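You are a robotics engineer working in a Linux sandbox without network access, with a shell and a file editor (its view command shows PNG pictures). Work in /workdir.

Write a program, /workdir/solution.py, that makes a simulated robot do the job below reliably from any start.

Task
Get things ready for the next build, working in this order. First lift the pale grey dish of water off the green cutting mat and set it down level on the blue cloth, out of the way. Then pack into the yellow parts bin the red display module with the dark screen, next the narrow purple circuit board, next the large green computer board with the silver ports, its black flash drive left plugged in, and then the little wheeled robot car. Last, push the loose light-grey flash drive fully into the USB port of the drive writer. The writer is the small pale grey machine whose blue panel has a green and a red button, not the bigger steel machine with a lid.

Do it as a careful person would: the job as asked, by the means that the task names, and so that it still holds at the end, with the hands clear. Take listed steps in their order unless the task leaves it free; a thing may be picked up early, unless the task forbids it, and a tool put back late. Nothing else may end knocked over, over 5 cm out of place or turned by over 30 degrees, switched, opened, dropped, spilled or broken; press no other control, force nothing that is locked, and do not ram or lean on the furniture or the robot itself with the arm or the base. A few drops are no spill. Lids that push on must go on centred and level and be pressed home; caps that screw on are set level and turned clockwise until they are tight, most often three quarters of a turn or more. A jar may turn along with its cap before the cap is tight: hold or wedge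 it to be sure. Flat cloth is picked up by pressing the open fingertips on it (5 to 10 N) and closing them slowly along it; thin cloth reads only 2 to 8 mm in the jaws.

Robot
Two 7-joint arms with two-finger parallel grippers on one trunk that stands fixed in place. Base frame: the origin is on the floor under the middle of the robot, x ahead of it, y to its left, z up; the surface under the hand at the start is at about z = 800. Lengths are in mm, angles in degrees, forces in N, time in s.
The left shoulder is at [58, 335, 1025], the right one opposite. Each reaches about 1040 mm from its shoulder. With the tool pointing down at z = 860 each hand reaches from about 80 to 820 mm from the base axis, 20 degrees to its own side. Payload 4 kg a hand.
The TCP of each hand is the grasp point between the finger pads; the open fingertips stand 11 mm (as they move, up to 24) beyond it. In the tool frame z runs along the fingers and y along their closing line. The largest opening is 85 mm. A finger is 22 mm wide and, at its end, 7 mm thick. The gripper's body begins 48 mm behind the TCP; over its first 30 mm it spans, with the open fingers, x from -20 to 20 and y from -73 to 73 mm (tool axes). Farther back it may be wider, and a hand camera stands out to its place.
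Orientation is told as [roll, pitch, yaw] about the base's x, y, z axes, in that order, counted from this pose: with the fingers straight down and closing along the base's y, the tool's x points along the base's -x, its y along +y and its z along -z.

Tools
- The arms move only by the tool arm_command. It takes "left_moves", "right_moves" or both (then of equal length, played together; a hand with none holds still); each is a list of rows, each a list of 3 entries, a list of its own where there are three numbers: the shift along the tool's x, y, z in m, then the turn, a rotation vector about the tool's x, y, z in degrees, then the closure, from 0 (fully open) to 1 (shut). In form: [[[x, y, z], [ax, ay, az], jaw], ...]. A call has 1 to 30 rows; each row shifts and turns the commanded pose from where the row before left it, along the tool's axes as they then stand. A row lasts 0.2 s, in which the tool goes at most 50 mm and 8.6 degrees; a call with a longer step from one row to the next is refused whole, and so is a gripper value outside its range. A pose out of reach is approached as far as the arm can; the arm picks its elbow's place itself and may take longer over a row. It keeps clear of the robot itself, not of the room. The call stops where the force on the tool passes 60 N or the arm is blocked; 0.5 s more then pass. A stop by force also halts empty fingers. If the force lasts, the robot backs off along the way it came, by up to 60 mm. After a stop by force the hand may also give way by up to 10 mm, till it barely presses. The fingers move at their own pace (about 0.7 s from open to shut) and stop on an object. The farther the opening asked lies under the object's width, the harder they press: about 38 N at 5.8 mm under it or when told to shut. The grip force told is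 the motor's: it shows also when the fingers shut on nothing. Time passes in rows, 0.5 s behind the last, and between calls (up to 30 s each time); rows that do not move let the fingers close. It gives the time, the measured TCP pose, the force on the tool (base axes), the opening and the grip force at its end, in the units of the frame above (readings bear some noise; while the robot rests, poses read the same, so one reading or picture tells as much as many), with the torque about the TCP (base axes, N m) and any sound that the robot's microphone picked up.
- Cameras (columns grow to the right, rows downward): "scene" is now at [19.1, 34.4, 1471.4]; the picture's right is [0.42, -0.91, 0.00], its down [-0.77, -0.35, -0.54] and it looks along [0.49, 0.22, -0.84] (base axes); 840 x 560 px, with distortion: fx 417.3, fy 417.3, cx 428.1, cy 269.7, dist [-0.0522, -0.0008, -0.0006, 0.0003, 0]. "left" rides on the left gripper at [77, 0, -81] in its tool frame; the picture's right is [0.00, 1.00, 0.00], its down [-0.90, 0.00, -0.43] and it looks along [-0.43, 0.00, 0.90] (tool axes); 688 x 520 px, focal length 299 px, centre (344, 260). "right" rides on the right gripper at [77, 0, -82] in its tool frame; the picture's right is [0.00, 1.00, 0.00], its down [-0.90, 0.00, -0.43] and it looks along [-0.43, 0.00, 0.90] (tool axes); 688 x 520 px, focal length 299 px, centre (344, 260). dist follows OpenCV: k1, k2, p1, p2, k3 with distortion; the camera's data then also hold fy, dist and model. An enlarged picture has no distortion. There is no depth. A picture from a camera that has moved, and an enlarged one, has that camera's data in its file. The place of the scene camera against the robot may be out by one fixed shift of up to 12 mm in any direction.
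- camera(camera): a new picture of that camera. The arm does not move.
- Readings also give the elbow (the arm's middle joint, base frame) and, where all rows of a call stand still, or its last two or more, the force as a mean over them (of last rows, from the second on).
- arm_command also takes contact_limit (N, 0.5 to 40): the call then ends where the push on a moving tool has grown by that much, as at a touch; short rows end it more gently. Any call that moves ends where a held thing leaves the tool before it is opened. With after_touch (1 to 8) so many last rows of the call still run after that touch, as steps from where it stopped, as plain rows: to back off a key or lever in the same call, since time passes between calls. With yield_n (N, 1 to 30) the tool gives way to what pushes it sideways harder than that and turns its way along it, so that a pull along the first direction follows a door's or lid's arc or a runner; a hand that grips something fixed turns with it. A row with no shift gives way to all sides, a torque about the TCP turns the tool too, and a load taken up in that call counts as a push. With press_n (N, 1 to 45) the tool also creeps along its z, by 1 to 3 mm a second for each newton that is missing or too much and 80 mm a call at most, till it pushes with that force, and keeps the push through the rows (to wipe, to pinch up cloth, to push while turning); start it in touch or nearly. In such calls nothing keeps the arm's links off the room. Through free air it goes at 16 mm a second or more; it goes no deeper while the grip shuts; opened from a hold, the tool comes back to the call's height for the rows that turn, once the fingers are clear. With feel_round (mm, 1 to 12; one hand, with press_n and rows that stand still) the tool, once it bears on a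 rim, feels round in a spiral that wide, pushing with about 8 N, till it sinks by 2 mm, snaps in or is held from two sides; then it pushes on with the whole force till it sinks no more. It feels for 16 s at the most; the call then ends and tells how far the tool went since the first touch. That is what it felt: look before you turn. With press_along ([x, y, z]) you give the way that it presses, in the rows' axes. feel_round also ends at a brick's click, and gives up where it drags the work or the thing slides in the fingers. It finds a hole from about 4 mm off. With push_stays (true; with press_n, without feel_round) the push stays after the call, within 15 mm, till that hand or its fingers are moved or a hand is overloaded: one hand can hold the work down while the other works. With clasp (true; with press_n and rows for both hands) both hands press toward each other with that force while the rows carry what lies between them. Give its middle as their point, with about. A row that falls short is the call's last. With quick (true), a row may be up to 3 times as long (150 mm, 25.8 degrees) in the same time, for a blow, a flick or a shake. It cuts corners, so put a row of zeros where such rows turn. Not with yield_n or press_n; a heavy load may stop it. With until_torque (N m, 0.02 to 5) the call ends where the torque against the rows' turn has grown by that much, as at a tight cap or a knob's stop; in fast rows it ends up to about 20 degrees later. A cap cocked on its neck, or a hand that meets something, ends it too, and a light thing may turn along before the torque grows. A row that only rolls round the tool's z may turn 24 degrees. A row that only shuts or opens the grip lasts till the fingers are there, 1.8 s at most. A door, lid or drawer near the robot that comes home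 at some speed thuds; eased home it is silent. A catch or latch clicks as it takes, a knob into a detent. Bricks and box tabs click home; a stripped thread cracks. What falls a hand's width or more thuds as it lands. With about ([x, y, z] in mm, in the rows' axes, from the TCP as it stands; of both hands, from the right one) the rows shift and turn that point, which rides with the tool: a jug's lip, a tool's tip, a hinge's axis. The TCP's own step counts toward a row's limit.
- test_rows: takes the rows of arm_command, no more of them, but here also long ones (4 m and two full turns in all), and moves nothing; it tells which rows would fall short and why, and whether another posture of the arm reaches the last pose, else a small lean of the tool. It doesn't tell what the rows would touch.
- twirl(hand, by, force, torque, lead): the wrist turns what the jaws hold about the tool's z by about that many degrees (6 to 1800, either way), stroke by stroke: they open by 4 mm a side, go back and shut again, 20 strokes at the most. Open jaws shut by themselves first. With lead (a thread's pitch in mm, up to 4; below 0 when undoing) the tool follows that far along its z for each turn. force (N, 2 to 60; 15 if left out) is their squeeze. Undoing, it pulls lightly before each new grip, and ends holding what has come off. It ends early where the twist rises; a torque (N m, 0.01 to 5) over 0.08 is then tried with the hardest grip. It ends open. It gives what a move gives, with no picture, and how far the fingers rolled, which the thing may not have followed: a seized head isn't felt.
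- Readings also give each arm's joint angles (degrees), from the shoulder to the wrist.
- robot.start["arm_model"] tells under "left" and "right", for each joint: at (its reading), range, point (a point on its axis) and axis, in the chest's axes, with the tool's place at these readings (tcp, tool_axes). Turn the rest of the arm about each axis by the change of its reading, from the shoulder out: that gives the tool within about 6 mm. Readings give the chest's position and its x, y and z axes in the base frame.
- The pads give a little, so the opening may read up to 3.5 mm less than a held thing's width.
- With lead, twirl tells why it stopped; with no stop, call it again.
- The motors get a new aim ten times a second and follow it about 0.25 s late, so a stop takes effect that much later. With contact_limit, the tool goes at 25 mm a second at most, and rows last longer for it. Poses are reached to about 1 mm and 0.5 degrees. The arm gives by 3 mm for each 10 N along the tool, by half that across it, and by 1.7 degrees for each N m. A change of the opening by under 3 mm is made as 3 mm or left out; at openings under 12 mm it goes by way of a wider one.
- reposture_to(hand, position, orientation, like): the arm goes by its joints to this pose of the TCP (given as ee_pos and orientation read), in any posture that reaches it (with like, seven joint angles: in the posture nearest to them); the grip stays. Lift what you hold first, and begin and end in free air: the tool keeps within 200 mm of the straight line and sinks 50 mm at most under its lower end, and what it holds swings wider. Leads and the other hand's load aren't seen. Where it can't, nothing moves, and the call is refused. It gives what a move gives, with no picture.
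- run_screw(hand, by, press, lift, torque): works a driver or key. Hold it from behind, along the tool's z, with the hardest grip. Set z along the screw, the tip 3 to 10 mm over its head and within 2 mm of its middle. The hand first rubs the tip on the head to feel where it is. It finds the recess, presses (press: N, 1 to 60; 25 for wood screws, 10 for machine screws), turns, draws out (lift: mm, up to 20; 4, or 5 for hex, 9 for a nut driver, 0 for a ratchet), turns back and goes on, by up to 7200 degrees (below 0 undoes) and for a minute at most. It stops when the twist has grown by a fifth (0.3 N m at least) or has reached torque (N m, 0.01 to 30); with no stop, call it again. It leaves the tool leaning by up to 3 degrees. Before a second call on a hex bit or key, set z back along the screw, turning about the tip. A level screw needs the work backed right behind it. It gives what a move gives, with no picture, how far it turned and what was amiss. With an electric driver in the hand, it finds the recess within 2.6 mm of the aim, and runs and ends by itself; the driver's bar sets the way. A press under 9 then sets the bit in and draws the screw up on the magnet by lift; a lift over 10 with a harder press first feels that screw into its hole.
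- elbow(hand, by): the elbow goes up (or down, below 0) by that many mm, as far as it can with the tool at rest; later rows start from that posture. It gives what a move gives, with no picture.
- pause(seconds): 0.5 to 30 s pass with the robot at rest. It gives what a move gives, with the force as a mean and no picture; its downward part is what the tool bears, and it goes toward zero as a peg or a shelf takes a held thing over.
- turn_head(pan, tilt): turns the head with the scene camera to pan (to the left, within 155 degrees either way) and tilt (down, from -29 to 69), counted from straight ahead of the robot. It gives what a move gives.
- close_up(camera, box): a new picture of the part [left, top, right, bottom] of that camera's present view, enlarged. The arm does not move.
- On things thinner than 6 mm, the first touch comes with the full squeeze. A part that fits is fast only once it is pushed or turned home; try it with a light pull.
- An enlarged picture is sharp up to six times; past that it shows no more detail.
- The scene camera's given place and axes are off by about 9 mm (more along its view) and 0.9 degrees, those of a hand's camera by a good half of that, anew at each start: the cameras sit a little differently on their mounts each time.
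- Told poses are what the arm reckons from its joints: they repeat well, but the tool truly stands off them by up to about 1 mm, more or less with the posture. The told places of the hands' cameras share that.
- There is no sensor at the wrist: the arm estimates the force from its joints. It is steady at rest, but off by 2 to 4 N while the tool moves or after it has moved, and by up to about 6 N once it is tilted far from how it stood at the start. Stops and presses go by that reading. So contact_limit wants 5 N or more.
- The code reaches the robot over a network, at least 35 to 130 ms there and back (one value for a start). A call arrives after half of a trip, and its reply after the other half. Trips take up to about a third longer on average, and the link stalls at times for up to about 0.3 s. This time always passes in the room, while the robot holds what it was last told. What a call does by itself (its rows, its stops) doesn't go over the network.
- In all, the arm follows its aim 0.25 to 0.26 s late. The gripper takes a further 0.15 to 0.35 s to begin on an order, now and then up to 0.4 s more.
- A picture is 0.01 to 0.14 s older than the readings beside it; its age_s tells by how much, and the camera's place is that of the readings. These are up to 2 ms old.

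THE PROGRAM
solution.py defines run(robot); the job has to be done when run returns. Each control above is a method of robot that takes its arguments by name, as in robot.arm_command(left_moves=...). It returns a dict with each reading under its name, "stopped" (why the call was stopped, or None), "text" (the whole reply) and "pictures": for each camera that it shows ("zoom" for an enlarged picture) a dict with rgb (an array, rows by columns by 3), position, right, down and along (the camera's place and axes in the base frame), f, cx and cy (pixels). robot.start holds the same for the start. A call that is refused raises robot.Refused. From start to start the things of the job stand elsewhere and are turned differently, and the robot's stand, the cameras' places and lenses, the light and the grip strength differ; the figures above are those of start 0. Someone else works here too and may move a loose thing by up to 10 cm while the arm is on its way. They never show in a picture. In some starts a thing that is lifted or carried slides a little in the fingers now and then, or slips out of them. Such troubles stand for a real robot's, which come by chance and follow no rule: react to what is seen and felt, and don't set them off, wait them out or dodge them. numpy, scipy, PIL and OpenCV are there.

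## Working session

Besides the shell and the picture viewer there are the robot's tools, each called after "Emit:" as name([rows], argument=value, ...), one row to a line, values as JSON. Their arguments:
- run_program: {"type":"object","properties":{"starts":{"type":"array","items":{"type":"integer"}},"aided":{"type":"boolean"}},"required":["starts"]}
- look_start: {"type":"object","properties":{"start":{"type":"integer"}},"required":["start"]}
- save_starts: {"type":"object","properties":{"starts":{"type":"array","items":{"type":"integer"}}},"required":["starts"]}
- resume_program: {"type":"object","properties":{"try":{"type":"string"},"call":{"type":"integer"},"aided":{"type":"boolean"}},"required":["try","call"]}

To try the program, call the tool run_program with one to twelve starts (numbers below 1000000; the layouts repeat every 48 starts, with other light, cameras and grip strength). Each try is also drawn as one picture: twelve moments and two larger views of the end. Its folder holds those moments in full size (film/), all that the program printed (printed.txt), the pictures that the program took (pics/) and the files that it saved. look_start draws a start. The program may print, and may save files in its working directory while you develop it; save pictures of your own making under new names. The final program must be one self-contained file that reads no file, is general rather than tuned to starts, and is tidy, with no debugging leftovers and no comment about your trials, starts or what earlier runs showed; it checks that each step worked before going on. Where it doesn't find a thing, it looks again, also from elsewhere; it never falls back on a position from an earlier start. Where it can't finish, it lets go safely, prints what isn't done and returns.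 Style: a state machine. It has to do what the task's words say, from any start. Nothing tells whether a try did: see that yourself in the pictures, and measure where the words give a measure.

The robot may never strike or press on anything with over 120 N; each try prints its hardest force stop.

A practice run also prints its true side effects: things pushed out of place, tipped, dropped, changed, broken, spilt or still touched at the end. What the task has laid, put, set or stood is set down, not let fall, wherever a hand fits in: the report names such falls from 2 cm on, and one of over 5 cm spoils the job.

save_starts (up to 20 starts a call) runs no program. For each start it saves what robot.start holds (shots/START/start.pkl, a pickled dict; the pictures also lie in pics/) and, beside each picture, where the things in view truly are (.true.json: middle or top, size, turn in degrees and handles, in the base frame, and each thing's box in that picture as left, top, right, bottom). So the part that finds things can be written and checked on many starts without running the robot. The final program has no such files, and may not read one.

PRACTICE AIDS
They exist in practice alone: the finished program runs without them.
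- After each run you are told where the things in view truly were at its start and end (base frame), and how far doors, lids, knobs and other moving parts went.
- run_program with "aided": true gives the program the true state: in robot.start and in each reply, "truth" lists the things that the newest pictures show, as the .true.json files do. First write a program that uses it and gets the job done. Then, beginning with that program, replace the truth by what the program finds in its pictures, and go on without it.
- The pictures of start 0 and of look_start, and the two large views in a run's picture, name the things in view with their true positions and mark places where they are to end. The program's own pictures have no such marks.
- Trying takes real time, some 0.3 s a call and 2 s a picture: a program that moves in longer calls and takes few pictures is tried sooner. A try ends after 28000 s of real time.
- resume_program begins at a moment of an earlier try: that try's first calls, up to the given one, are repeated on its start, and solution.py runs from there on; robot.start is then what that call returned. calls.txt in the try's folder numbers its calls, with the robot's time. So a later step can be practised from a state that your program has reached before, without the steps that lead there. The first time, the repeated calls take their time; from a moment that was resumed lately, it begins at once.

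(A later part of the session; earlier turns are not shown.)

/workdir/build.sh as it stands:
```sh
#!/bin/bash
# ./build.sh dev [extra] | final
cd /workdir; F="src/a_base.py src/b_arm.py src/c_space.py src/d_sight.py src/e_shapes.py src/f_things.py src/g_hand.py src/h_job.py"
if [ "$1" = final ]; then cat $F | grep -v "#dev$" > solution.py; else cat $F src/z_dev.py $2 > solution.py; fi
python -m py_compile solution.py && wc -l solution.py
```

```bash
cd /workdir; cat src/d_sight.py src/e_shapes.py; cat src/z_dev.py
```

```text
# ---------------------------------------------------------------- finding known shapes in pictures

# How far a fit may shift a thing along x, y, z and turn it about them.
SLIDING = (99, 99, 0.2, 0.1, 0.1, 99)
STANDING = (99, 99, 3, 1, 1, 99)
LYING = (99, 99, 8, 5, 5, 99)

Fit = collections.namedtuple("Fit", "shape pose rating delta normal")


def most_likely(fits):
    return max(fits, key=lambda fit: fit.rating)


class Face:
    """A level, rounded rectangle of one colour, as the top of a part that stands on the thing."""

    def __init__(self, xs, ys, z, colour, radius=0.0, corners=None, edges=True):
        self.z, self.colour, self.edges = z, colour, edges
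        if corners is None:
            arc = np.radians(np.linspace(0, 90, 6 if radius else 1))
            pivots = [(xs[1] - radius, ys[1] - radius), (xs[0] + radius, ys[1] - radius),
                      (xs[0] + radius, ys[0] + radius), (xs[1] - radius, ys[0] + radius)]
            corners = [(x + radius * np.cos(a), y + radius * np.sin(a))
                       for k, (x, y) in enumerate(pivots) for a in arc + k * np.pi / 2]
        self.corners = np.array(corners, float)

    def border(self, spacing):
        """Evenly spaced points round the face, and the border's direction at each."""
        loop = np.vstack([self.corners, self.corners[:1]])
        run = np.r_[0, np.cumsum(np.linalg.norm(np.diff(loop, axis=0), axis=1))]
        count = max(8, int(run[-1] / spacing))
        marks = (np.arange(count) + 0.5) * run[-1] / count
        behind, points, ahead = (np.column_stack([np.interp(marks + d, run, loop[:, 0]),
                                                  np.interp(marks + d, run, loop[:, 1]), np.full(count, self.z)])
                                 for d in (-0.05, 0, 0.05))
        return points, unit(ahead - behind)


def disc(x, y, radius, z, colour):
    return Face((x - radius, x + radius), (y - radius, y + radius), z, colour, radius)


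def sample(image, pixels):
    pixels = np.ascontiguousarray(pixels, np.float32).reshape(len(pixels), -1, 2)
    return cv2.remap(image, pixels[..., 0], pixels[..., 1], cv2.INTER_LINEAR, borderMode=cv2.BORDER_REPLICATE)


def tones(rgb):
    """Colour values on a scale on which an edge counts alike in light and in shade."""
    return 40 * np.log(np.asarray(rgb, np.float32) + 30)


def colour_gaps(found, expected):
    """By how much colours differ in tint, and in brightness."""
    off = np.log(found + 12.0) - np.log(expected + 12.0)
    light = off.mean(axis=-1)
    return np.linalg.norm(off - light[..., None], axis=-1), light


def edge_field(image):
    """Edge directions as doubled-angle vectors, of length near one wherever there is a clear edge."""
    smooth = cv2.GaussianBlur(tones(image), (0, 0), 0.9)
    gx, gy = (cv2.Sobel(smooth, -1, *order, scale=1 / 8) for order in ((1, 0), (0, 1)))
    xx, yy, xy = (gx * gx).sum(axis=2), (gy * gy).sum(axis=2), (gx * gy).sum(axis=2)
    return np.dstack([xx - yy, 2 * xy]) / (xx + yy + 9)[..., None]


class Shape:
    """How a thing looks from above: faces in its own frame, whose origin is the middle of its underside.

    `grain` is the size of its finest detail, and `sure` the match from which it counts as seen.
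    """

    least_shown = 0.2

    def __init__(self, faces, grain, sure=0.4, slope=0.0, lines=()):
        self.grain, self.sure, self.slope = grain, sure, slope
        self.radius = max(np.linalg.norm(face.corners, axis=1).max() for face in faces)
        size = int(4 * self.radius) + 9
        self.owner = np.full((size, size), -1, np.int32)
        for k, face in enumerate(faces):
            cv2.fillPoly(self.owner, [np.round(16 * (2 * face.corners + size // 2)).astype(np.int32)], k, shift=4)
        self.tops = np.array([face.z for face in faces] + [-99.0])
        borders = [face.border(1.5 * grain) for face in faces if face.edges]
        for start, end in np.array(lines, float).reshape(-1, 2, 3):
            points = np.linspace(start, end, int(np.linalg.norm(end - start) / grain / 1.5) + 2)
            borders.append((points, np.tile(unit(end - start), (len(points), 1))))
        self.points, self.tangents = (self.tilted(np.vstack(part)) for part in zip(*borders))
        ticks = np.arange(-self.radius, self.radius, 2.3 * grain)
        grid = np.array(list(itertools.product(ticks, ticks)))
        owners = self.owner_at(grid)
        inside = np.array([k >= 0 and faces[k].colour is not None for k in owners])
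        self.spots = self.tilted(np.column_stack([grid, self.tops[owners]])[inside])
        self.colours = np.array([faces[k].colour for k in owners[inside]], float)
        self.weights = np.bincount(owners[inside])[owners[inside]] ** -0.6

    def tilted(self, points):
        return points + self.slope * points[:, :1] * UP

    def owner_at(self, points):
        size = len(self.owner)
        cells = np.clip(np.round(2 * points[..., :2] + size // 2).astype(int), 0, size - 1)
        return self.owner[cells[..., 1], cells[..., 0]]

    def exposed(self, points, eye):
        """Which points no higher part of the thing hides from an eye in the thing's frame."""
        way = points[:, None] + unit(eye - points)[:, None] * np.geomspace(2, 120, 14)[:, None]
        return np.all(self.tops[self.owner_at(way)] + self.slope * way[..., 0] < way[..., 2] + 0.3, axis=1)

    def shown(self, points, view, place):
        return self.exposed(points, apply(inverse(place), view.pose[:3, 3])) & view.shows(apply(place, points))

    def likeness(self, view, place):
        """From 0 to 1, how well the colours in the picture suit the thing at this pose."""
        seen = self.shown(self.spots, view, place)
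        if seen.sum() < 0.5 * self.least_shown * len(seen):
            return 0.0
        found = sample(view.rgb, view.project(apply(place, self.spots[seen])))[:, 0]
        tint, light = colour_gaps(found, self.colours[seen])
        light -= np.clip(np.median(light), -0.6, 0.5)
        return np.average(np.exp(-(tint / 0.3) ** 2 - (light / 0.7) ** 2), weights=self.weights[seen])

    def stencil(self, place, eye, level, size):
        """The thing's edges as an eye sees them against a level plane, for matching with an edge field."""
        seen = self.exposed(self.points, apply(inverse(place), eye))
        ends = apply(place, [self.points[seen], self.points[seen] + 0.1 * self.tangents[seen]])
        ends = ends + (level - ends[..., 2:]) * (eye - ends) / (eye[2] - ends[..., 2:])
        along = unit(ends[1] - ends[0])
        cells = np.clip(np.round(ends[0] / self.grain).astype(int) + size, 0, 2 * size)
        stencil = np.zeros((2 * size + 1, 2 * size + 1, 2), np.float32)
        np.add.at(stencil, (cells[:, 1], cells[:, 0]),
                  np.column_stack([along[:, 1] ** 2 - along[:, 0] ** 2, -2 * along[:, 0] * along[:, 1]]))
        return stencil / int(seen.sum())

    def guesses(self, view, frame, half, turns, rest, count=40):
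        """Poses on the plane of a frame at which the picture's edges run like the thing's, the likeliest first."""
        margin, level = self.radius + 20 * self.grain, np.median(apply(rest, self.points)[:, 2])
        half = self.grain * np.ceil((np.broadcast_to(half, 2) + margin) / self.grain)
        flat, inside = view.flatten(frame @ pose((0, 0, level)), half, 1 / self.grain)
        field = edge_field(flat) * cv2.erode(inside.astype(np.uint8), np.ones((5, 5), np.uint8))[..., None]
        size, eye = int(margin / self.grain) - 1, apply(inverse(frame), view.pose[:3, 3])
        step = np.degrees(1.8 * self.grain / self.radius)
        best, best_yaw = -1.0, 0.0
        for yaw in np.linspace(-turns, turns, int(2 * turns / step) + 2):
            score = cv2.matchTemplate(field, self.stencil(upright(0, 0, 0, yaw) @ rest, eye, level, size), cv2.TM_CCORR)
            best, best_yaw = np.maximum(score, best), np.where(score > best, yaw, best_yaw)
        rows, columns = np.nonzero(best == cv2.dilate(best, np.ones((5, 5), np.uint8)))
        found = []
        for k in np.argsort(-best[rows, columns])[:count]:
            x, y = (np.array([columns[k], rows[k]]) + size) * self.grain - half
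            for flip in (0, 180) if turns == 180 else (0,):
                place = frame @ upright(x, y, 0, best_yaw[rows[k], columns[k]] + flip) @ rest
                found.append((best[rows[k], columns[k]] * self.likeness(view, place), place))
        return [place for _, place in sorted(found, key=lambda pair: -pair[0])]

    def edges_near(self, view, place, reach):
        """For the thing's visible border points: the nearest clear edge across each, in pixels."""
        seen = self.shown(self.points, view, place)
        points = apply(place, self.points[seen])
        pixels = view.project(points)
        along = unit(view.project(points + 0.1 * self.tangents[seen] @ place[:3, :3].T) - pixels)
        across = along[:, ::-1] * [1, -1]
        scale = view.focal[0] / distance(view.pose, place)
        reach = max(1.5, reach * scale)
        offsets = np.linspace(-reach, reach, 25)
        width = max(0.7, 0.12 * self.grain * scale, reach / 8)
        profiles = [sum(sample(view.tones, (pixels + side * along)[:, None] + (offsets + d)[:, None] * across[:, None])
                        for side in np.array([-0.5, 0, 0.5]) * self.grain * scale) / 3 for d in (width, -width)]
        strength = np.linalg.norm(profiles[0] - profiles[1], axis=2)
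        peaks = (strength[:, 1:-1] >= strength[:, :-2]) & (strength[:, 1:-1] > strength[:, 2:])
        pick = 1 + np.argmax(peaks * strength[:, 1:-1] * np.exp(-(offsets[1:-1] / reach) ** 2), axis=1)
        before, top, after = (strength[np.arange(len(pick)), pick + d] for d in (-1, 0, 1))
        offset = offsets[pick] + (reach / 24) * np.clip((after - before) / (2 * top - before - after + 1e-6), -1, 1)
        weight = peaks.any(axis=1) * top ** 2 / (top ** 2 + 25)
        return self.points[seen], pixels + offset[:, None] * across, across / scale, weight, offset / scale

    def fit(self, views, place, play, pivot, delta=np.zeros(6)):
        """The pose nearby that suits the edges best; `play` is how far it may shift and turn in the pivot's axes."""
        mount, firmness = inverse(pivot) @ place, np.diag(1 / np.square(play))
        for reach in self.grain * np.array([2.5, 1.5, 1.0, 0.7]):
            found = [(view, *self.edges_near(view, nudged(pivot, delta) @ mount, reach)) for view in views
                     if self.shown(self.points, view, nudged(pivot, delta) @ mount).sum() > 8]
            for _ in range(3):
                normal, pull = firmness, firmness @ delta
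                places = [nudged(pivot, delta + d) @ mount for d in np.vstack([np.zeros(6), 0.01 * np.eye(6)])]
                for view, points, pixels, across, weight, _ in found:
                    misses = np.array([((view.project(apply(p, points)) - pixels) * across).sum(axis=1) for p in places])
                    slopes = (misses[1:] - misses[0]) / 0.01
                    pulls = slopes * weight / (1 + (misses[0] / (0.35 * reach)) ** 2) / self.grain ** 2
                    normal, pull = normal + pulls @ slopes.T, pull + pulls @ misses[0]
                delta = delta - np.linalg.solve(normal, pull)
        place = nudged(pivot, delta) @ mount
        return Fit(self, place, self.rating(views[0], place), delta, normal)

    def polish(self, views, place, play, pivot):
        """Fit, and fit again from both sides along the directions that the pictures pin down least."""
        best = self.fit(views, place, play, pivot)
        for _ in range(4):
            strengths, ways = np.linalg.eigh(best.normal)
            hops = [side * way * min(12 / np.sqrt(strength), 8) for strength, way in zip(strengths[:3], ways.T)
                    for side in (1, -1)]
            other = most_likely(self.fit(views, place, play, pivot, best.delta + hop) for hop in hops)
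            if other.rating < best.rating + 0.04:
                break
            best = other
        return best

    def rating(self, view, place):
        """How well the colours, and the edges of either direction, bear the pose out; from 1 on, the thing is seen."""
        if self.shown(self.points, view, place).sum() < self.least_shown * len(self.points):
            return 0.0
        _, _, across, weight, offset = self.edges_near(view, place, 1.5 * self.grain)
        blur = np.hypot(0.5 * self.grain, 0.7 * distance(view.pose, place) / view.focal[0])
        across, met = unit(across), weight * np.exp(-(offset / blur) ** 2)
        found, expected = (np.linalg.det((across.T * share) @ across) for share in (met, 1.0))
        return np.sqrt(max(found, 0) / (expected + 5) * self.likeness(view, place)) / self.sure

    def find(self, view, frame, half, turns=180, rest=np.eye(4), play=STANDING, pivot=None):
        """The best fit within `half` of the frame's origin, for the thing lying on the frame's plane as `rest` says."""
        starts = [(place, play, place @ inverse(rest) if pivot is None else pivot)
                  for place in [frame @ rest, *self.guesses(view, frame, half, turns, rest)[:4]]]
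        start = max(starts, key=lambda start: self.fit([view], *start).rating)
        return (self.fit if play is SLIDING else self.polish)([view], *start)


class Slab(Shape):
    """A flat thing with two like faces, which may be seen from any side; `rims` are the faces whose sides show."""

    least_shown = 0.1

    def __init__(self, rims, faces, grain, sure, thickness, lines):
        super().__init__(rims + faces, grain, sure)
        self.middle = thickness / 2
        mirror = pose((0, 0, thickness), np.diag([1.0, 1.0, -1.0]))
        across = [np.linspace((x, y, mirror[2, 3] - z), (x, y, z), 5) for x, y, z in lines]
        self.points = np.vstack([self.points, apply(mirror, self.points), *across])
        self.tangents = np.vstack([self.tangents, self.tangents, np.tile(UP, (5 * len(lines), 1))])
        self.spots = np.vstack([self.spots, apply(mirror, self.spots)])
        self.colours, self.weights = np.vstack([self.colours] * 2), np.tile(self.weights, 2)
        for face in rims:
            points = face.border(2 * grain)[0] * [1, 1, 0] + self.middle * UP
            self.spots = np.vstack([self.spots, points])
            self.colours = np.vstack([self.colours, np.tile(face.colour, (len(points), 1))])
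            self.weights = np.r_[self.weights, np.full(len(points), len(points) ** -0.6)]

    def exposed(self, points, eye):
        way = points[:, None] + unit(eye - points)[:, None] * np.geomspace(1.2, 50, 14)[:, None]
        return np.all(np.abs(way[..., 2] - self.middle) > self.tops[self.owner_at(way)] - self.middle - 0.3, axis=1)


def changed_cells(before, after):
    """Where two flattened pictures of one place differ by more than grain and thin slivers."""
    tint, light = colour_gaps(*(cv2.GaussianBlur(flat.astype(np.float32), (0, 0), 0.8) for flat in (before, after)))
    changed = (tint > 0.14) | (np.abs(light - np.median(light)) > 0.3)
    return cv2.morphologyEx(changed.astype(np.uint8), cv2.MORPH_OPEN, np.ones((3, 3), np.uint8))


# ---------------------------------------------------------------- how the things of the job look

SILVER, WHITE, BLACK = (165, 168, 165), (200, 208, 205), (50, 54, 54)

MAT = Shape([Face((-150, 150), (-225, 225), 3, (35, 80, 80), 8)], grain=4.0, sure=0.25)

CLOTH = Shape([Face((-110, 110), (-109, 109), 2, (58, 80, 100))], grain=6.0)

DISH = Shape([Face((-42, 42), (-61.5, 61.5), 1, None, 13),
              Face((-42.7, 42.7), (-62.3, 62.3), 32, (165, 180, 190), 13),
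              Face((-40.2, 40.2), (-59.8, 59.8), 31.9, (125, 138, 143), 10.5)], grain=1.5)

DISPLAY = Shape([Face((-43, 43), (-25, 25), 5.6, (170, 65, 80), 1),
                 Face((-36.3, 32.8), (-25, 25), 8.7, WHITE),
                 Face((-34.8, 26.2), (-22.5, 22.5), 8.7, (50, 66, 75)),
                 Face((26.2, 30), (-22.5, 22.5), 8.7, (62, 105, 200))], grain=1.0, slope=0.105)

DISPLAY_BACK = Shape([Face((-43, 43), (-25, 25), 4.7, (165, 55, 68), 1),
                      Face((-34, -9.5), (-13, 13), 7.2, (145, 140, 130)),
                      Face((39.5, 42), (-17.7, 17.7), 7.2, None, edges=False)], grain=1.0)

PURPLE_OUTLINE = [(-31.4, -14.2), (26.8, -14.2), (32.9, -8.5), (32.9, 8.5), (26.8, 14.2), (-31.4, 14.2)]

PURPLE_BOARD = Shape([Face(None, None, 10, (68, 70, 95), corners=PURPLE_OUTLINE),
                      Face((8, 22.8), (-8, 8), 12.2, SILVER, 2),
                      Face((-32.7, -25), (-9.6, -1.2), 13.1, SILVER),
                      Face((-31.3, -25.1), (1.5, 9.4), 14.6, WHITE),
                      Face((28.8, 31.3), (-3.2, 5.4), 11.2, (85, 115, 145)),
                      Face((-10.8, 0.8), (-6.8, 4.6), 10, None)], grain=0.8)

PURPLE_BACK = Shape([Face((-32.7, -25), (1.2, 9.6), 2.5, SILVER),
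                     Face(None, None, 4.9, (58, 56, 76), corners=PURPLE_OUTLINE),
                     *(Face((-27.5, 23.5), ys, 7.4, (60, 59, 60), edges=False) for ys in ((-13.9, -11.4), (11.4, 13.9)))],
                    grain=0.8, slope=-0.047, lines=[
    *([(-27.5, y, 4.9), (23.5, y, 4.9)] for y in (-11.4, 11.4)),
    *([(x, y, 9.5), (x, y, 13)] for x in np.linspace(-26.2, 22.25, 20) for y in (-12.7, 12.7))])

GREEN_BOARD = Shape([Face((-46.2, 40.6), (-28.4, 28.4), 2, (50, 90, 74), 3),
                     Face((-22.6, -8.2), (-2.9, 11.4), 6.6, SILVER),
                     Face((-4, 6), (-5.1, 12.9), 3, (71, 82, 85)),
                     Face((-20.2, -6.2), (-29.9, -20), 7.1, (120, 122, 115)),
                     Face((-38.6, -30.6), (-29.9, -22.1), 5.1, (120, 122, 115)),
                     Face((-39, 12.3), (22.7, 27.7), 6, BLACK, edges=False),
                     disc(-33.7, 15, 6.1, 5.1, SILVER),
                     Face((26.4, 43.8), (-24.5, -10.5), 17.5, SILVER),
                     Face((25.8, 43.5), (-6.1, 7.9), 17.8, SILVER),
                     Face((22, 43.5), (10.6, 26.6), 16, SILVER),
                     Face((43.6, 77.3), (-7.6, 9.7), 16.8, (69, 75, 78), 5)], grain=1.0)

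GREEN_BACK = Shape([Face((43.6, 77.3), (-9.7, 7.6), 6.1, (60, 63, 65), 5),
                    Face((40.6, 43.5), (-26.6, 24.5), 13.9, (130, 130, 122), edges=False),
                    Face((-46.2, 40.6), (-28.4, 28.4), 15.5, (50, 95, 74), 3)], grain=1.0, sure=0.45, slope=0.08)

CAR = Shape([Face((-2.1, 51.5), (-28, 40), 19, (185, 205, 218), 2),
             Face((29, 48.8), (-8.1, 14.2), 29, (190, 75, 80)),
             *(Face((43, 52.5), ys, 28.5, (95, 140, 105)) for ys in ((-17.6, -8), (15.7, 25.2))),
             *(Face((-33.6, -21.5), ys, 21.6, WHITE) for ys in ((-50, -20.5), (21, 51))),
             *(Face((-46.5, -8.5), ys, 22, BLACK, edges=False) for ys in ((-62.5, -52.5), (52.5, 62.5))),
             *(disc(48.4, y, 4.4, 14.5, SILVER) for y in (-53.5, 54.7))], grain=1.3, sure=0.3)

DRIVE_SIDE = [(11, 7), (9, 7.7), (4, 8.2), (-4, 8.5), (-12, 8.5), (-16, 7.9), (-18.5, 7), (-20.7, 5.3), (-22.3, 3), (-22.9, 1)]

DRIVE = Slab([Face(None, None, 5.6, (42, 42, 44), corners=DRIVE_SIDE + [(x, -y) for x, y in DRIVE_SIDE[::-1]]),
              Face((11, 23), (-6, 6), 5.75, (125, 120, 108))],
             [Face((-16.4, 11), (-7.35, 7.35), 5.7, (138, 135, 133), 2.2),
              Face((-14.9, 9.4), (-5.8, 5.8), 7, (138, 135, 133), 1.5, edges=False),
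              disc(-19.4, 0, 2.7, 5.6, None)],
             grain=0.7, sure=0.42, thickness=7,
             lines=[(x, s * y, 5.6) for x, y in ((23, 6), (11, 7)) for s in (1, -1)])

PORT = Shape([Face((-10.1, 10.1), (-6.1, 6.1), 0, SILVER, 2.3),
              Face((-6.3, 6.3), (-2.5, 2.5), 0, (45, 47, 47))], grain=0.5, sure=0.35)

WRITER = Shape([Face((-65, 65), (-74, 74), 3, None, 6),
                Face((-65, 65), (-74, 10), 29.5, SILVER, 6),
                Face((-61.1, 61.1), (-69.5, 2.9), 31, (59, 91, 130), 4),
                Face((-0.2, 16.2), (-36.3, -22.7), 35, (67, 149, 97), 3),
                Face((31.8, 48.4), (-36.3, -22.7), 35, (176, 78, 63), 3),
                Face((-45.3, -25.1), (-36.7, -24.5), 43, (140, 142, 140), 2.3),
                Face((-41.5, -28.9), (-33.1, -28.1), 43, (35, 37, 37)),
                Face((-64.5, 64.5), (4, 74), 78, WHITE)], grain=2.0, sure=0.38)

BIN = Shape([Face((-72, 72), ys, 124, (140, 114, 40), edges=False) for ys in ((-70, 98), (98, 114))],
            grain=2.0, sure=0.3, lines=[
    *([(x, -113, 125), (x, 113, 125)] for x in (-75, 75)),
    [(-70, 117.5, 125), (70, 117.5, 125)],
    [(-62, -117.3, 65), (62, -117.3, 65)],
    *([(s * 63, -117.5, 125), end] for s in (-1, 1) for end in ((s * 71, -117.5, 125), (s * 63, -117.3, 65)))])


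# ======== dev logging ========
import pickle as _pk, time as _t, os as _os, json as _js
_LOG=open('log.txt','w'); _N=[0,0]; _T0=_t.time()
def log(*a,**k): print(*a,file=_LOG,flush=True,**k)
_MV=open('moves.pkl','wb')
def _f(v): return ' '.join('%.1f'%x for x in np.ravel(v))
def _d6(T): return _f(np.r_[T[:3,3],turn_between(np.eye(4),T)])
_call=Link.call
def _logged(self,name,**a):
    _N[0]+=1
    before=dict(self.readings)
    try: r=_call(self,name,**a)
    except Trouble as e: log(_N[0],name,'REFUSED',e); raise
    if name in('arm_command','reposture_to','pause','elbow'):
        h='left' if 'left_moves' in a or a.get('hand')=='left' else 'right'; rows=a.get(h+'_moves',[])
        _pk.dump((_N[0],name,h,rows,*[{k:d[h+'_'+k] for k in ('ee_pos','orientation','joint angles')} for d in (before,r)],r['stopped']),_MV); _MV.flush()
        opts={k:v for k,v in a.items() if not k.endswith('moves') and name=='arm_command'}
        log(_N[0],'t%.0f'%r['time_s'],name[:3],h[0],len(rows),opts or '','P',_f(r[h+'_ee_pos']),'O',_f(r[h+'_orientation']),'F',_f(r[h+'_contact_force']),'w',r[h+'_gripper_width'],'Q',' '.join('%.0f'%x for x in r[h+'_joint angles']) if len(rows)>4 or not rows else '','STOP '+str(r['stopped'])[10:75] if r['stopped'] else '')
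        extra=[l for l in r['text'].split('\n') if l and not l.startswith(('left_','right_','time_s','chest','head pan')) and 'joints allow' not in l]
        extra=[l for l in extra if not l.startswith(('stopped in','stops so far'))]
        if extra: log('     >',' | '.join(extra)[:200])
    if r.get('truth'): _TR.update({t['name']+('' if t['name']!='flash drive' else str(len([1 for u in r['truth'][:i] if u['name']=='flash drive']))):t for i,t in enumerate(r['truth'])})
    return r
_TR={}
Link.call=_logged
_find=Shape.find
def _lfind(self,view,frame,half,turns=180,rest=np.eye(4),play=STANDING,pivot=None):
    t=_t.time(); fit=_find(self,view,frame,half,turns,rest,play,pivot); pl,r=fit.pose,fit.rating; _N[1]+=1; k=dict(rest=rest,play=play,pivot=pivot)
    name=[n for n,v in globals().items() if v is self][0]
    log('   find#%d'%_N[1],name,'call',_N[0],'r %.2f'%r,_d6(pl),'| rel',_d6(inverse(frame@rest)@pl),'%.1fs'%(_t.time()-t))
    d={k_:v for k_,v in view.__dict__.items() if k_ not in('tones','screens','rgb')}; d['jpg']=cv2.imencode('.jpg',view.rgb,[1,95])[1]; d['scr']=[b.__dict__ for b in view.screens]
    _pk.dump((name,d,frame,half,turns,k,pl,r),open('f%03d.pkl'%_N[1],'wb'))
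    return fit
Shape.find=_lfind
for _n in [n for n,v in vars(Job).items() if callable(v) and n in ('prepare','drag','survey','calibrate','take_stock','dispatch','advance','plan','grasp','deliver','seek','verify','recover','fetch','hand_over','aim','insert','confirm','finish','give_up','rescue','relay','watch','approach','align')]:
    def _wrap(f):
        @functools.wraps(f)
        def g(self,*a,**k):
            log('==',f.__name__,self.errands[0].name if self.errands else '','call',_N[0],'real %.0f'%(_t.time()-_T0))
            try: return f(self,*a,**k)
            except Trouble as e: log('!! TROUBLE',e); raise
            except Exception: import traceback; log('!! ERROR',traceback.format_exc()); raise
        return g
    setattr(Job,_n,_wrap(getattr(Job,_n)))
```

```bash
cd /workdir; time SKIP=5 ./mr
```

```text
0 ho 1 7s ;1 ho 2 10s ;2 ho 1 8s ;3 ho 1 11s ;4 ho 1 9s ;5 ho 1 9s ;6 ho 1 10s ;7 ho 1 11s ;8 ho 1 9s ;9 ho 1 10s ;10 ho 1 11s ;11 ho 1 9s ;12 ho 1 9s ;13 ho 1 8s ;14 ho 2 11s ;15 ho 1 8s ;16 ho 1 9s ;17 ho 1 9s ;18 ho 2 9s ;19 ho 1 9s ;20 ho 1 10s ;21 ho 1 9s ;22 ho 1 9s ;23 ho 1 9s ;24 ho 1 9s ;25 ho 1 7s ;26 ho 1 10s ;27 ho 1 10s ;28 ho 2 9s ;29 ho 2 9s ;30 ho 1 8s ;31 ho 1 10s U r hand_over | ;32 ho 1 8s ;33 ho 1 8s ;34 ho 2 11s U r hand_over | ;35 ho 2 8s ;36 ho 1 10s ;37 ho 2 13s U r hand_over | ;38 ho 1 9s ;39 ho 2 11s ;40 ho 1 11s U r hand_over | ;41 ho 1 9s ;42 ho 1 8s ;43 ho 1 9s ;44 ho 1 8s ;45 ho 1 11s ;46 ho 1 11s ;47 ho 1 9s 
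real	3m49.794s
user	7m26.225s
sys	0m0.263s
```

```bash
cd /workdir; ./build.sh dev; cp -r src src_025; df -h /workdir | tail -1
```

```text
2274 solution.py
/dev/vda        252G   11G   71G  13% /
```

Emit:
run_program(starts=[106,109,111,112,113,117,118,120,121,122,123,124], aided=false)

```text
start 106: the program ran to its end; ended at 694 s after 296 calls; force stops 0; side effects: none; picture: runs/025_start106/film.png
truly, at the start (base frame, mm): water dish middle [520.0, 145.0, 819.0], turned 0.0 degrees; screen cloth middle [327.0, 298.0, 801.0], its own corners [[211.0, 407.0, 801.0], [217.0, 189.0, 802.0], [437.0, 194.0, 801.0], [431.0, 411.0, 801.0]], 100% lying open; display module middle [636.0, -7.0, 809.0], turned -78.0 degrees; board bin top [288.0, -300.0, 804.0], turned 0.0 degrees; microcontroller board middle [589.0, -2.0, 814.0], turned -79.0 degrees; single-board computer middle [568.0, -64.0, 816.0], turned 62.0 degrees; robot car middle [660.0, 125.0, 818.0], turned -93.0 degrees; flash drive writer middle [877.0, -52.0, 839.0], turned 178.0 degrees; servo motor middle [495.0, 285.0, 813.0], turned -55.0 degrees; parts bin middle [288.0, -300.0, 862.0], turned 0.0 degrees; left robot wheel middle [603.0, 156.0, 822.0], turned to -0.0 degrees (shut 0.0, open 360.0); vice screw middle [520.0, 351.0, 822.0], turned to 0.0 degrees (shut 0.0, open 1800.0); relay middle [565.0, 285.0, 809.0], turned -80.0 degrees; vice jaw middle [520.0, 393.0, 826.0], slid to 0.0 (shut 0.0, open 30.0); probe lead middle [472.0, -295.0, 815.0]; motor driver module middle [660.0, 88.0, 832.0], turned -93.0 degrees
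truly, at the end (base frame, mm): water dish middle [324.0, 298.0, 817.0], turned 0.0 degrees; screen cloth middle [327.0, 298.0, 801.0], its own corners [[211.0, 407.0, 801.0], [217.0, 189.0, 802.0], [437.0, 194.0, 801.0], [431.0, 412.0, 801.0]], 100% lying open; display module middle [299.0, -244.0, 807.0], turned -1.0 degrees; board bin top [288.0, -300.0, 804.0], turned 0.0 degrees; microcontroller board middle [256.0, -395.0, 811.0], turned 4.0 degrees; single-board computer middle [271.0, -319.0, 813.0], turned 89.0 degrees; robot car middle [291.0, -284.0, 833.0], turned -1.0 degrees; flash drive writer middle [877.0, -52.0, 839.0], turned 178.0 degrees; left robot wheel middle [263.0, -341.0, 843.0], turned to 1.0 degrees (shut 0.0, open 360.0); parts bin middle [288.0, -300.0, 862.0], turned 0.0 degrees; flash drive middle [327.0, -319.0, 819.0], turned 89.0 degrees; robot power switch middle [240.0, -286.0, 843.0], slid to 0.0 (shut 0.0, open 8.0); motor driver module middle [329.0, -280.0, 846.0], turned -1.0 degrees; meter probe middle [472.0, -438.0, 805.0], turned -90.0 degrees; lithium cell middle [530.0, -530.0, 812.0], turned -90.0 degrees; lithium cell middle [530.0, -564.0, 812.0], turned -90.0 degrees
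truly, parts that move: left robot wheel turns from 0 (shut) to 360 (open) degrees: -0 at the start, -0 to 1.3 on the way, 1 at the end; vice screw turns from 0 (shut) to 1800 (open) degrees: 0 at the start, 0 to 0 on the way, 0 at the end; vice jaw slides from 0 (shut) to 30 (open) mm: 0 at the start, 0 to 0 on the way, 0 at the end; multimeter dial turns from 0 (shut) to 120 (open) degrees: 0 at the start, 0 to 0 on the way, 0 at the end; task lamp arm turns from 0 (shut) to 50 (open) degrees: 0 at the start, 0 to 0 on the way, 0 at the end; robot power switch slides from 0 (shut) to 8 (open) mm: 0 at the start, 0 to 0 on the way, 0 at the end; right robot wheel turns from 0 (shut) to 360 (open) degrees: -0 at the start, -0.5 to -0 on the way, -0.5 at the end; wake key slides from 0 (shut) to 0 (open) mm: -0 at the start, -0 to -0 on the way, -0 at the end
dispatch: the display module has left the fingers
deliver: the purple circuit board has left the fingers
all done

start 109: the program did not end by itself; ended at 79 s after 38 calls; force stops 0; side effects: none; picture: runs/025_start109/film.png
truly, at the start (base frame, mm): water dish middle [570.0, 245.0, 819.0], turned 0.0 degrees; screen cloth middle [377.0, 398.0, 801.0], its own corners [[261.0, 507.0, 801.0], [267.0, 289.0, 802.0], [487.0, 294.0, 801.0], [481.0, 511.0, 801.0]], 100% lying open; display module middle [686.0, 93.0, 809.0], turned -78.0 degrees; board bin top [369.0, -73.0, 804.0], turned -161.0 degrees; microcontroller board middle [639.0, 98.0, 814.0], turned -79.0 degrees; single-board computer middle [618.0, 36.0, 816.0], turned 62.0 degrees; robot car middle [710.0, 225.0, 818.0], turned -93.0 degrees; flash drive writer middle [927.0, -37.0, 839.0], turned -95.0 degrees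; parts bin middle [369.0, -73.0, 862.0], turned -161.0 degrees; multimeter dial middle [577.0, -200.0, 839.0], turned to 0.0 degrees (shut 0.0, open 120.0); probe lead middle [522.0, -195.0, 815.0]; multimeter middle [589.0, -200.0, 820.0], turned -90.0 degrees; ultrasonic distance sensor middle [648.0, -31.0, 818.0], turned -79.0 degrees; small lithium cell middle [635.0, -72.0, 805.0], turned -86.0 degrees; meter probe middle [522.0, -338.0, 805.0], turned -90.0 degrees; probe lead middle [593.0, -299.0, 809.0]
truly, at the end (base frame, mm): water dish middle [570.0, 245.0, 819.0], turned 0.0 degrees; screen cloth middle [377.0, 398.0, 801.0], its own corners [[261.0, 507.0, 801.0], [267.0, 289.0, 802.0], [487.0, 294.0, 801.0], [481.0, 511.0, 801.0]], 100% lying open; display module middle [686.0, 93.0, 809.0], turned -78.0 degrees; board bin top [369.0, -73.0, 804.0], turned -161.0 degrees; microcontroller board middle [639.0, 98.0, 814.0], turned -79.0 degrees; single-board computer middle [618.0, 36.0, 816.0], turned 62.0 degrees; robot car middle [710.0, 225.0, 818.0], turned -93.0 degrees; flash drive writer middle [927.0, -37.0, 839.0], turned -95.0 degrees; touch sensor middle [607.0, 92.0, 808.0], turned -79.0 degrees; perforated circuit board middle [641.0, 48.0, 809.0], turned -79.0 degrees; flash drive middle [667.0, 11.0, 822.0], turned 62.0 degrees; cutting mat middle [674.0, 100.0, 801.0], turned -90.0 degrees; ultrasonic distance sensor middle [648.0, -31.0, 818.0], turned -79.0 degrees; motor driver module middle [710.0, 188.0, 832.0], turned -93.0 degrees; charger module middle [669.0, -59.0, 808.0], turned -108.0 degrees; small lithium cell middle [635.0, -72.0, 805.0], turned -86.0 degrees
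truly, parts that move: multimeter dial turns from 0 (shut) to 120 (open) degrees: 0 at the start, 0 to 0 on the way, 0 at the end; vice jaw slides from 0 (shut) to 30 (open) mm: 0 at the start, 0 to 0 on the way, 0 at the end; vice screw turns from 0 (shut) to 1800 (open) degrees: 0 at the start, 0 to 0 on the way, 0 at the end; left robot wheel turns from 0 (shut) to 360 (open) degrees: -0 at the start, -0 to -0 on the way, -0 at the end; task lamp arm turns from 0 (shut) to 50 (open) degrees: 0 at the start, 0 to 0 on the way, 0 at the end; robot power switch slides from 0 (shut) to 8 (open) mm: 0 at the start, 0 to 0 on the way, 0 at the end

start 111: the program ran to its end; ended at 582 s after 250 calls; force stops 0; side effects: none; picture: runs/025_start111/film.png
truly, at the start (base frame, mm): water dish middle [570.0, 145.0, 819.0], turned 0.0 degrees; screen cloth middle [377.0, 298.0, 801.0], its own corners [[261.0, 407.0, 801.0], [267.0, 189.0, 802.0], [487.0, 194.0, 801.0], [481.0, 411.0, 801.0]], 100% lying open; display module middle [686.0, -7.0, 809.0], turned -78.0 degrees; board bin top [377.0, -221.0, 804.0], turned -88.0 degrees; microcontroller board middle [639.0, -2.0, 814.0], turned -79.0 degrees; single-board computer middle [618.0, -64.0, 816.0], turned 62.0 degrees; robot car middle [710.0, 125.0, 818.0], turned -93.0 degrees; flash drive writer middle [941.0, -100.0, 839.0], turned -90.0 degrees; parts bin middle [377.0, -221.0, 862.0], turned -88.0 degrees; multimeter dial middle [577.0, -300.0, 839.0], turned to 0.0 degrees (shut 0.0, open 120.0); probe lead middle [522.0, -295.0, 815.0]; multimeter middle [589.0, -300.0, 820.0], turned -90.0 degrees; ultrasonic distance sensor middle [647.0, -131.0, 818.0], turned -79.0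 degrees; small lithium cell middle [635.0, -172.0, 805.0], turned -86.0 degrees; charger module middle [669.0, -159.0, 808.0], turned -108.0 degrees; flash drive middle [667.0, -89.0, 822.0], turned 62.0 degrees
truly, at the end (base frame, mm): water dish middle [378.0, 276.0, 817.0], turned -2.0 degrees; screen cloth middle [377.0, 306.0, 801.0], its own corners [[260.0, 414.0, 801.0], [267.0, 196.0, 802.0], [487.0, 201.0, 801.0], [480.0, 419.0, 801.0]], 100% lying open; display module middle [432.0, -232.0, 807.0], turned -90.0 degrees; board bin top [377.0, -221.0, 804.0], turned -88.0 degrees; microcontroller board middle [298.0, -253.0, 811.0], turned -87.0 degrees; single-board computer middle [361.0, -206.0, 813.0], turned 3.0 degrees; robot car middle [398.0, -222.0, 832.0], turned -87.0 degrees; flash drive writer middle [941.0, -100.0, 839.0], turned -90.0 degrees; motor driver module middle [404.0, -259.0, 846.0], turned -87.0 degrees; meter probe middle [522.0, -438.0, 805.0], turned -90.0 degrees; flash drive middle [364.0, -261.0, 819.0], turned 3.0 degrees; meter probe middle [552.0, -438.0, 805.0], turned -90.0 degrees; lithium cell middle [580.0, -530.0, 812.0], turned -90.0 degrees; lithium cell middle [580.0, -564.0, 812.0], turned -90.0 degrees; parts bin middle [377.0, -221.0, 862.0], turned -88.0 degrees; lithium cell middle [580.0, -598.0, 812.0], turned -90.0 degrees
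truly, parts that move: multimeter dial turns from 0 (shut) to 120 (open) degrees: 0 at the start, 0 to 0 on the way, 0 at the end; left robot wheel turns from 0 (shut) to 360 (open) degrees: -0 at the start, -0 to 3.1 on the way, 3 at the end; task lamp arm turns from 0 (shut) to 50 (open) degrees: 0 at the start, 0 to 0 on the way, 0 at the end; robot power switch slides from 0 (shut) to 8 (open) mm: 0 at the start, 0 to 0 on the way, 0 at the end; vice screw turns from 0 (shut) to 1800 (open) degrees: 0 at the start, 0 to 0 on the way, 0 at the end; vice jaw slides from 0 (shut) to 30 (open) mm: 0 at the start, 0 to 0 on the way, 0 at the end; wake key slides from 0 (shut) to 0 (open) mm: -0 at the start, -0 to -0 on the way, -0 at the end; right robot wheel turns from 0 (shut) to 360 (open) degrees: -0 at the start, -4.2 to -0 on the way, -4.2 at the end
all done

start 112: the program ran to its end; ended at 575 s after 246 calls; force stops 0; side effects: none; picture: runs/025_start112/film.png
truly, at the start (base frame, mm): water dish middle [521.0, 203.0, 819.0], turned -6.0 degrees; screen cloth middle [327.0, 348.0, 801.0], its own corners [[211.0, 457.0, 801.0], [217.0, 239.0, 802.0], [437.0, 244.0, 801.0], [431.0, 461.0, 801.0]], 100% lying open; display module middle [636.0, 43.0, 809.0], turned -78.0 degrees; board bin top [310.0, -145.0, 804.0], turned 176.0 degrees; microcontroller board middle [589.0, 48.0, 814.0], turned -79.0 degrees; single-board computer middle [568.0, -14.0, 816.0], turned 62.0 degrees; robot car middle [654.0, 197.0, 818.0], turned -93.0 degrees; flash drive writer middle [891.0, -50.0, 839.0], turned -90.0 degrees; parts bin middle [310.0, -145.0, 862.0], turned 176.0 degrees; multimeter dial middle [527.0, -250.0, 839.0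], turned to 0.0 degrees (shut 0.0, open 120.0); probe lead middle [472.0, -245.0, 815.0]; ultrasonic distance sensor middle [598.0, -81.0, 818.0], turned -79.0 degrees; multimeter middle [539.0, -250.0, 820.0], turned -90.0 degrees; small lithium cell middle [585.0, -122.0, 805.0], turned -86.0 degrees; flash drive middle [617.0, -39.0, 822.0], turned 62.0 degrees; charger module middle [619.0, -109.0, 808.0], turned -108.0 degrees
truly, at the end (base frame, mm): water dish middle [330.0, 318.0, 817.0], turned -2.0 degrees; screen cloth middle [327.0, 348.0, 801.0], its own corners [[211.0, 457.0, 801.0], [216.0, 239.0, 802.0], [436.0, 244.0, 801.0], [431.0, 461.0, 801.0]], 100% lying open; display module middle [294.0, -199.0, 807.0], turned 173.0 degrees; board bin top [310.0, -145.0, 804.0], turned 176.0 degrees; microcontroller board middle [344.0, -65.0, 811.0], turned 176.0 degrees; single-board computer middle [298.0, -128.0, 816.0], turned 86.0 degrees; robot car middle [308.0, -164.0, 831.0], turned 175.0 degrees; flash drive writer middle [891.0, -50.0, 839.0], turned -90.0 degrees; vice jaw middle [520.0, 443.0, 826.0], slid to 0.0 (shut 0.0, open 30.0); board brush middle [520.0, -615.0, 817.0], turned -10.0 degrees; board vice middle [520.0, 470.0, 820.0], turned -90.0 degrees; lithium cell middle [530.0, -548.0, 812.0], turned -90.0 degrees; lithium cell middle [530.0, -514.0, 812.0], turned -90.0 degrees; meter probe middle [472.0, -388.0, 805.0], turned -90.0 degrees; lithium cell middle [530.0, -480.0, 812.0], turned -90.0 degrees; cell tray middle [530.0, -515.0, 805.0], turned -90.0 degrees
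truly, parts that move: multimeter dial turns from 0 (shut) to 120 (open) degrees: 0 at the start, 0 to 0 on the way, 0 at the end; vice jaw slides from 0 (shut) to 30 (open) mm: 0 at the start, 0 to 0 on the way, 0 at the end; vice screw turns from 0 (shut) to 1800 (open) degrees: 0 at the start, 0 to 0 on the way, 0 at the end; left robot wheel turns from 0 (shut) to 360 (open) degrees: -0 at the start, -0.1 to 2.2 on the way, 2 at the end; robot power switch slides from 0 (shut) to 8 (open) mm: 0 at the start, 0 to 0 on the way, 0 at the end; task lamp arm turns from 0 (shut) to 50 (open) degrees: 0 at the start, 0 to 0 on the way, 0 at the end; right robot wheel turns from 0 (shut) to 360 (open) degrees: -0 at the start, -0.4 to -0 on the way, -0.4 at the end; wake key slides from 0 (shut) to 0 (open) mm: -0 at the start, -0 to -0 on the way, -0 at the end
all done

start 113: the program ran to its end; ended at 644 s after 269 calls; force stops 0; side effects: none; picture: runs/025_start113/film.png
truly, at the start (base frame, mm): water dish middle [470.0, 195.0, 819.0], turned 0.0 degrees; screen cloth middle [277.0, 348.0, 801.0], its own corners [[161.0, 457.0, 801.0], [167.0, 239.0, 802.0], [387.0, 244.0, 801.0], [381.0, 461.0, 801.0]], 100% lying open; display module middle [586.0, 43.0, 809.0], turned -78.0 degrees; board bin top [243.0, -271.0, 804.0], turned 1.0 degrees; microcontroller board middle [539.0, 48.0, 814.0], turned -79.0 degrees; single-board computer middle [518.0, -14.0, 816.0], turned 62.0 degrees; robot car middle [610.0, 175.0, 818.0], turned -93.0 degrees; flash drive writer middle [820.0, 38.0, 839.0], turned -81.0 degrees; multimeter dial middle [477.0, -250.0, 839.0], turned to 0.0 degrees (shut 0.0, open 120.0); probe lead middle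 [422.0, -245.0, 815.0]; multimeter middle [489.0, -250.0, 820.0], turned -90.0 degrees; ultrasonic distance sensor middle [548.0, -81.0, 818.0], turned -79.0 degrees; small lithium cell middle [535.0, -122.0, 805.0], turned -86.0 degrees; charger module middle [569.0, -109.0, 808.0], turned -108.0 degrees; flash drive middle [567.0, -39.0, 822.0], turned 62.0 degrees; servo motor middle [445.0, 335.0, 813.0], turned -55.0 degrees
truly, at the end (base frame, mm): water dish middle [277.0, 345.0, 817.0], turned 0.0 degrees; screen cloth middle [277.0, 348.0, 801.0], its own corners [[161.0, 457.0, 801.0], [167.0, 239.0, 802.0], [387.0, 244.0, 801.0], [381.0, 461.0, 801.0]], 100% lying open; display module middle [253.0, -213.0, 807.0], turned 1.0 degrees; board bin top [243.0, -271.0, 804.0], turned 1.0 degrees; microcontroller board middle [273.0, -351.0, 811.0], turned -178.0 degrees; single-board computer middle [225.0, -290.0, 813.0], turned 91.0 degrees; robot car middle [240.0, -256.0, 833.0], turned -178.0 degrees; flash drive writer middle [820.0, 38.0, 839.0], turned -81.0 degrees; right robot wheel middle [270.0, -313.0, 843.0], turned to -0.0 degrees (shut 0.0, open 360.0); board brush middle [470.0, -615.0, 817.0], turned -10.0 degrees; vice jaw middle [470.0, 443.0, 826.0], slid to 0.0 (shut 0.0, open 30.0); lithium cell middle [480.0, -548.0, 812.0], turned -90.0 degrees; board vice middle [470.0, 470.0, 820.0], turned -90.0 degrees; lithium cell middle [480.0, -514.0, 812.0], turned -90.0 degrees; lithium cell middle [480.0, -480.0, 812.0], turned -90.0 degrees; cell tray middle [480.0, -515.0, 805.0], turned -90.0 degrees
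truly, parts that move: multimeter dial turns from 0 (shut) to 120 (open) degrees: 0 at the start, 0 to 0 on the way, 0 at the end; vice jaw slides from 0 (shut) to 30 (open) mm: 0 at the start, 0 to 0 on the way, 0 at the end; left robot wheel turns from 0 (shut) to 360 (open) degrees: -0 at the start, -0 to 2.4 on the way, 2.4 at the end; task lamp arm turns from 0 (shut) to 50 (open) degrees: 0 at the start, 0 to 0 on the way, 0 at the end; robot power switch slides from 0 (shut) to 8 (open) mm: 0 at the start, 0 to 0 on the way, -0 at the end; right robot wheel turns from 0 (shut) to 360 (open) degrees: -0 at the start, -0 to -0 on the way, -0 at the end; vice screw turns from 0 (shut) to 1800 (open) degrees: 0 at the start, 0 to 0 on the way, 0 at the end; wake key slides from 0 (shut) to 0 (open) mm: -0 at the start, -0 to -0 on the way, -0 at the end
grasp: the fingers did not get round the green computer board
all done

start 117: the program ran to its end; ended at 578 s after 250 calls; force stops 0; side effects: none; picture: runs/025_start117/film.png
truly, at the start (base frame, mm): water dish middle [520.0, 245.0, 819.0], turned 0.0 degrees; screen cloth middle [327.0, 398.0, 801.0], its own corners [[211.0, 507.0, 801.0], [217.0, 289.0, 802.0], [437.0, 294.0, 801.0], [431.0, 511.0, 801.0]], 100% lying open; display module middle [636.0, 93.0, 809.0], turned -78.0 degrees; board bin top [329.0, -159.0, 804.0], turned -9.0 degrees; microcontroller board middle [589.0, 98.0, 814.0], turned -79.0 degrees; single-board computer middle [568.0, 36.0, 816.0], turned 62.0 degrees; robot car middle [660.0, 225.0, 818.0], turned -93.0 degrees; flash drive writer middle [875.0, 55.0, 839.0], turned -88.0 degrees; servo motor middle [495.0, 385.0, 813.0], turned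 -55.0 degrees; parts bin middle [329.0, -159.0, 862.0], turned -9.0 degrees; left robot wheel middle [604.0, 256.0, 822.0], turned to -0.0 degrees (shut 0.0, open 360.0); relay middle [565.0, 385.0, 809.0], turned -80.0 degrees; robot power switch middle [659.0, 277.0, 828.0], slid to 0.0 (shut 0.0, open 8.0); vice screw middle [520.0, 451.0, 822.0], turned to 0.0 degrees (shut 0.0, open 1800.0); motor driver module middle [660.0, 188.0, 832.0], turned -93.0 degrees; touch sensor middle [557.0, 92.0, 808.0], turned -79.0 degrees
truly, at the end (base frame, mm): water dish middle [326.0, 395.0, 817.0], turned 0.0 degrees; screen cloth middle [327.0, 398.0, 801.0], its own corners [[211.0, 507.0, 801.0], [217.0, 289.0, 802.0], [437.0, 294.0, 801.0], [431.0, 511.0, 801.0]], 100% lying open; display module middle [350.0, -105.0, 807.0], turned -9.0 degrees; board bin top [329.0, -158.0, 804.0], turned -9.0 degrees; microcontroller board middle [288.0, -235.0, 811.0], turned -8.0 degrees; single-board computer middle [311.0, -175.0, 813.0], turned 80.0 degrees; robot car middle [330.0, -144.0, 832.0], turned 171.0 degrees; flash drive writer middle [875.0, 55.0, 839.0], turned -88.0 degrees; vice jaw middle [520.0, 493.0, 826.0], slid to 0.0 (shut 0.0, open 30.0); board brush middle [520.0, -565.0, 817.0], turned -10.0 degrees; board vice middle [520.0, 520.0, 820.0], turned -90.0 degrees; vice screw middle [520.0, 451.0, 822.0], turned to 0.0 degrees (shut 0.0, open 1800.0); sponge middle [515.0, -645.0, 816.0]; lithium cell middle [530.0, -498.0, 812.0], turned -90.0 degrees; lithium cell middle [530.0, -464.0, 812.0], turned -90.0 degrees; servo motor middle [495.0, 385.0, 813.0], turned -55.0 degrees
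truly, parts that move: left robot wheel turns from 0 (shut) to 360 (open) degrees: -0 at the start, -0 to 0.7 on the way, 0.6 at the end; robot power switch slides from 0 (shut) to 8 (open) mm: 0 at the start, 0 to 0 on the way, 0 at the end; vice screw turns from 0 (shut) to 1800 (open) degrees: 0 at the start, 0 to 0 on the way, 0 at the end; multimeter dial turns from 0 (shut) to 120 (open) degrees: 0 at the start, 0 to 0 on the way, 0 at the end; vice jaw slides from 0 (shut) to 30 (open) mm: 0 at the start, 0 to 0 on the way, 0 at the end; task lamp arm turns from 0 (shut) to 50 (open) degrees: 0 at the start, 0 to 0 on the way, 0 at the end; right robot wheel turns from 0 (shut) to 360 (open) degrees: -0 at the start, -6.7 to 1.3 on the way, -6.7 at the end; wake key slides from 0 (shut) to 0 (open) mm: -0 at the start, -0 to -0 on the way, -0 at the end
all done

start 118: the program ran to its end; ended at 689 s after 298 calls; force stops 0; side effects: robot car was dropped, not set down; robot car was let fall 10 cm into its place; picture: runs/025_start118/film.png
truly, at the start (base frame, mm): water dish middle [520.0, 195.0, 819.0], turned 0.0 degrees; screen cloth middle [327.0, 348.0, 801.0], its own corners [[211.0, 457.0, 801.0], [217.0, 239.0, 802.0], [437.0, 244.0, 801.0], [431.0, 462.0, 801.0]], 100% lying open; display module middle [636.0, 43.0, 809.0], turned -77.0 degrees; board bin top [310.0, -126.0, 804.0], turned 119.0 degrees; microcontroller board middle [589.0, 48.0, 814.0], turned -79.0 degrees; single-board computer middle [568.0, -14.0, 816.0], turned 63.0 degrees; robot car middle [660.0, 175.0, 818.0], turned -93.0 degrees; flash drive writer middle [891.0, -50.0, 839.0], turned -90.0 degrees; servo motor middle [495.0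, 335.0, 813.0], turned -55.0 degrees; parts bin middle [310.0, -126.0, 862.0], turned 119.0 degrees; relay middle [565.0, 335.0, 809.0], turned -80.0 degrees; multimeter dial middle [527.0, -250.0, 839.0], turned to 0.0 degrees (shut 0.0, open 120.0); vice screw middle [520.0, 401.0, 822.0], turned to 0.0 degrees (shut 0.0, open 1800.0); left robot wheel middle [603.0, 206.0, 822.0], turned to -0.0 degrees (shut 0.0, open 360.0); probe lead middle [472.0, -245.0, 815.0]; vice jaw middle [520.0, 443.0, 826.0], slid to 0.0 (shut 0.0, open 30.0)
truly, at the end (base frame, mm): water dish middle [305.0, 371.0, 817.0], turned 6.0 degrees; screen cloth middle [329.0, 347.0, 801.0], its own corners [[212.0, 456.0, 801.0], [218.0, 238.0, 802.0], [438.0, 243.0, 801.0], [432.0, 461.0, 801.0]], 100% lying open; display module middle [277.0, -170.0, 807.0], turned -59.0 degrees; board bin top [310.0, -126.0, 804.0], turned 118.0 degrees; microcontroller board middle [396.0, -112.0, 811.0], turned -62.0 degrees; single-board computer middle [329.0, -101.0, 813.0], turned 47.0 degrees; robot car middle [295.0, -134.0, 827.0], turned -66.0 degrees; flash drive writer middle [891.0, -50.0, 839.0], turned -90.0 degrees; board brush middle [520.0, -615.0, 817.0], turned -10.0 degrees; vice jaw middle [520.0, 443.0, 826.0], slid to 0.0 (shut 0.0, open 30.0); board vice middle [520.0, 470.0, 820.0], turned -90.0 degrees; lithium cell middle [530.0, -548.0, 812.0], turned -90.0 degrees; lithium cell middle [530.0, -514.0, 812.0], turned -90.0 degrees; meter probe middle [472.0, -388.0, 805.0], turned -90.0 degrees; lithium cell middle [530.0, -480.0, 812.0], turned -90.0 degrees; cell tray middle [530.0, -515.0, 805.0], turned -90.0 degrees
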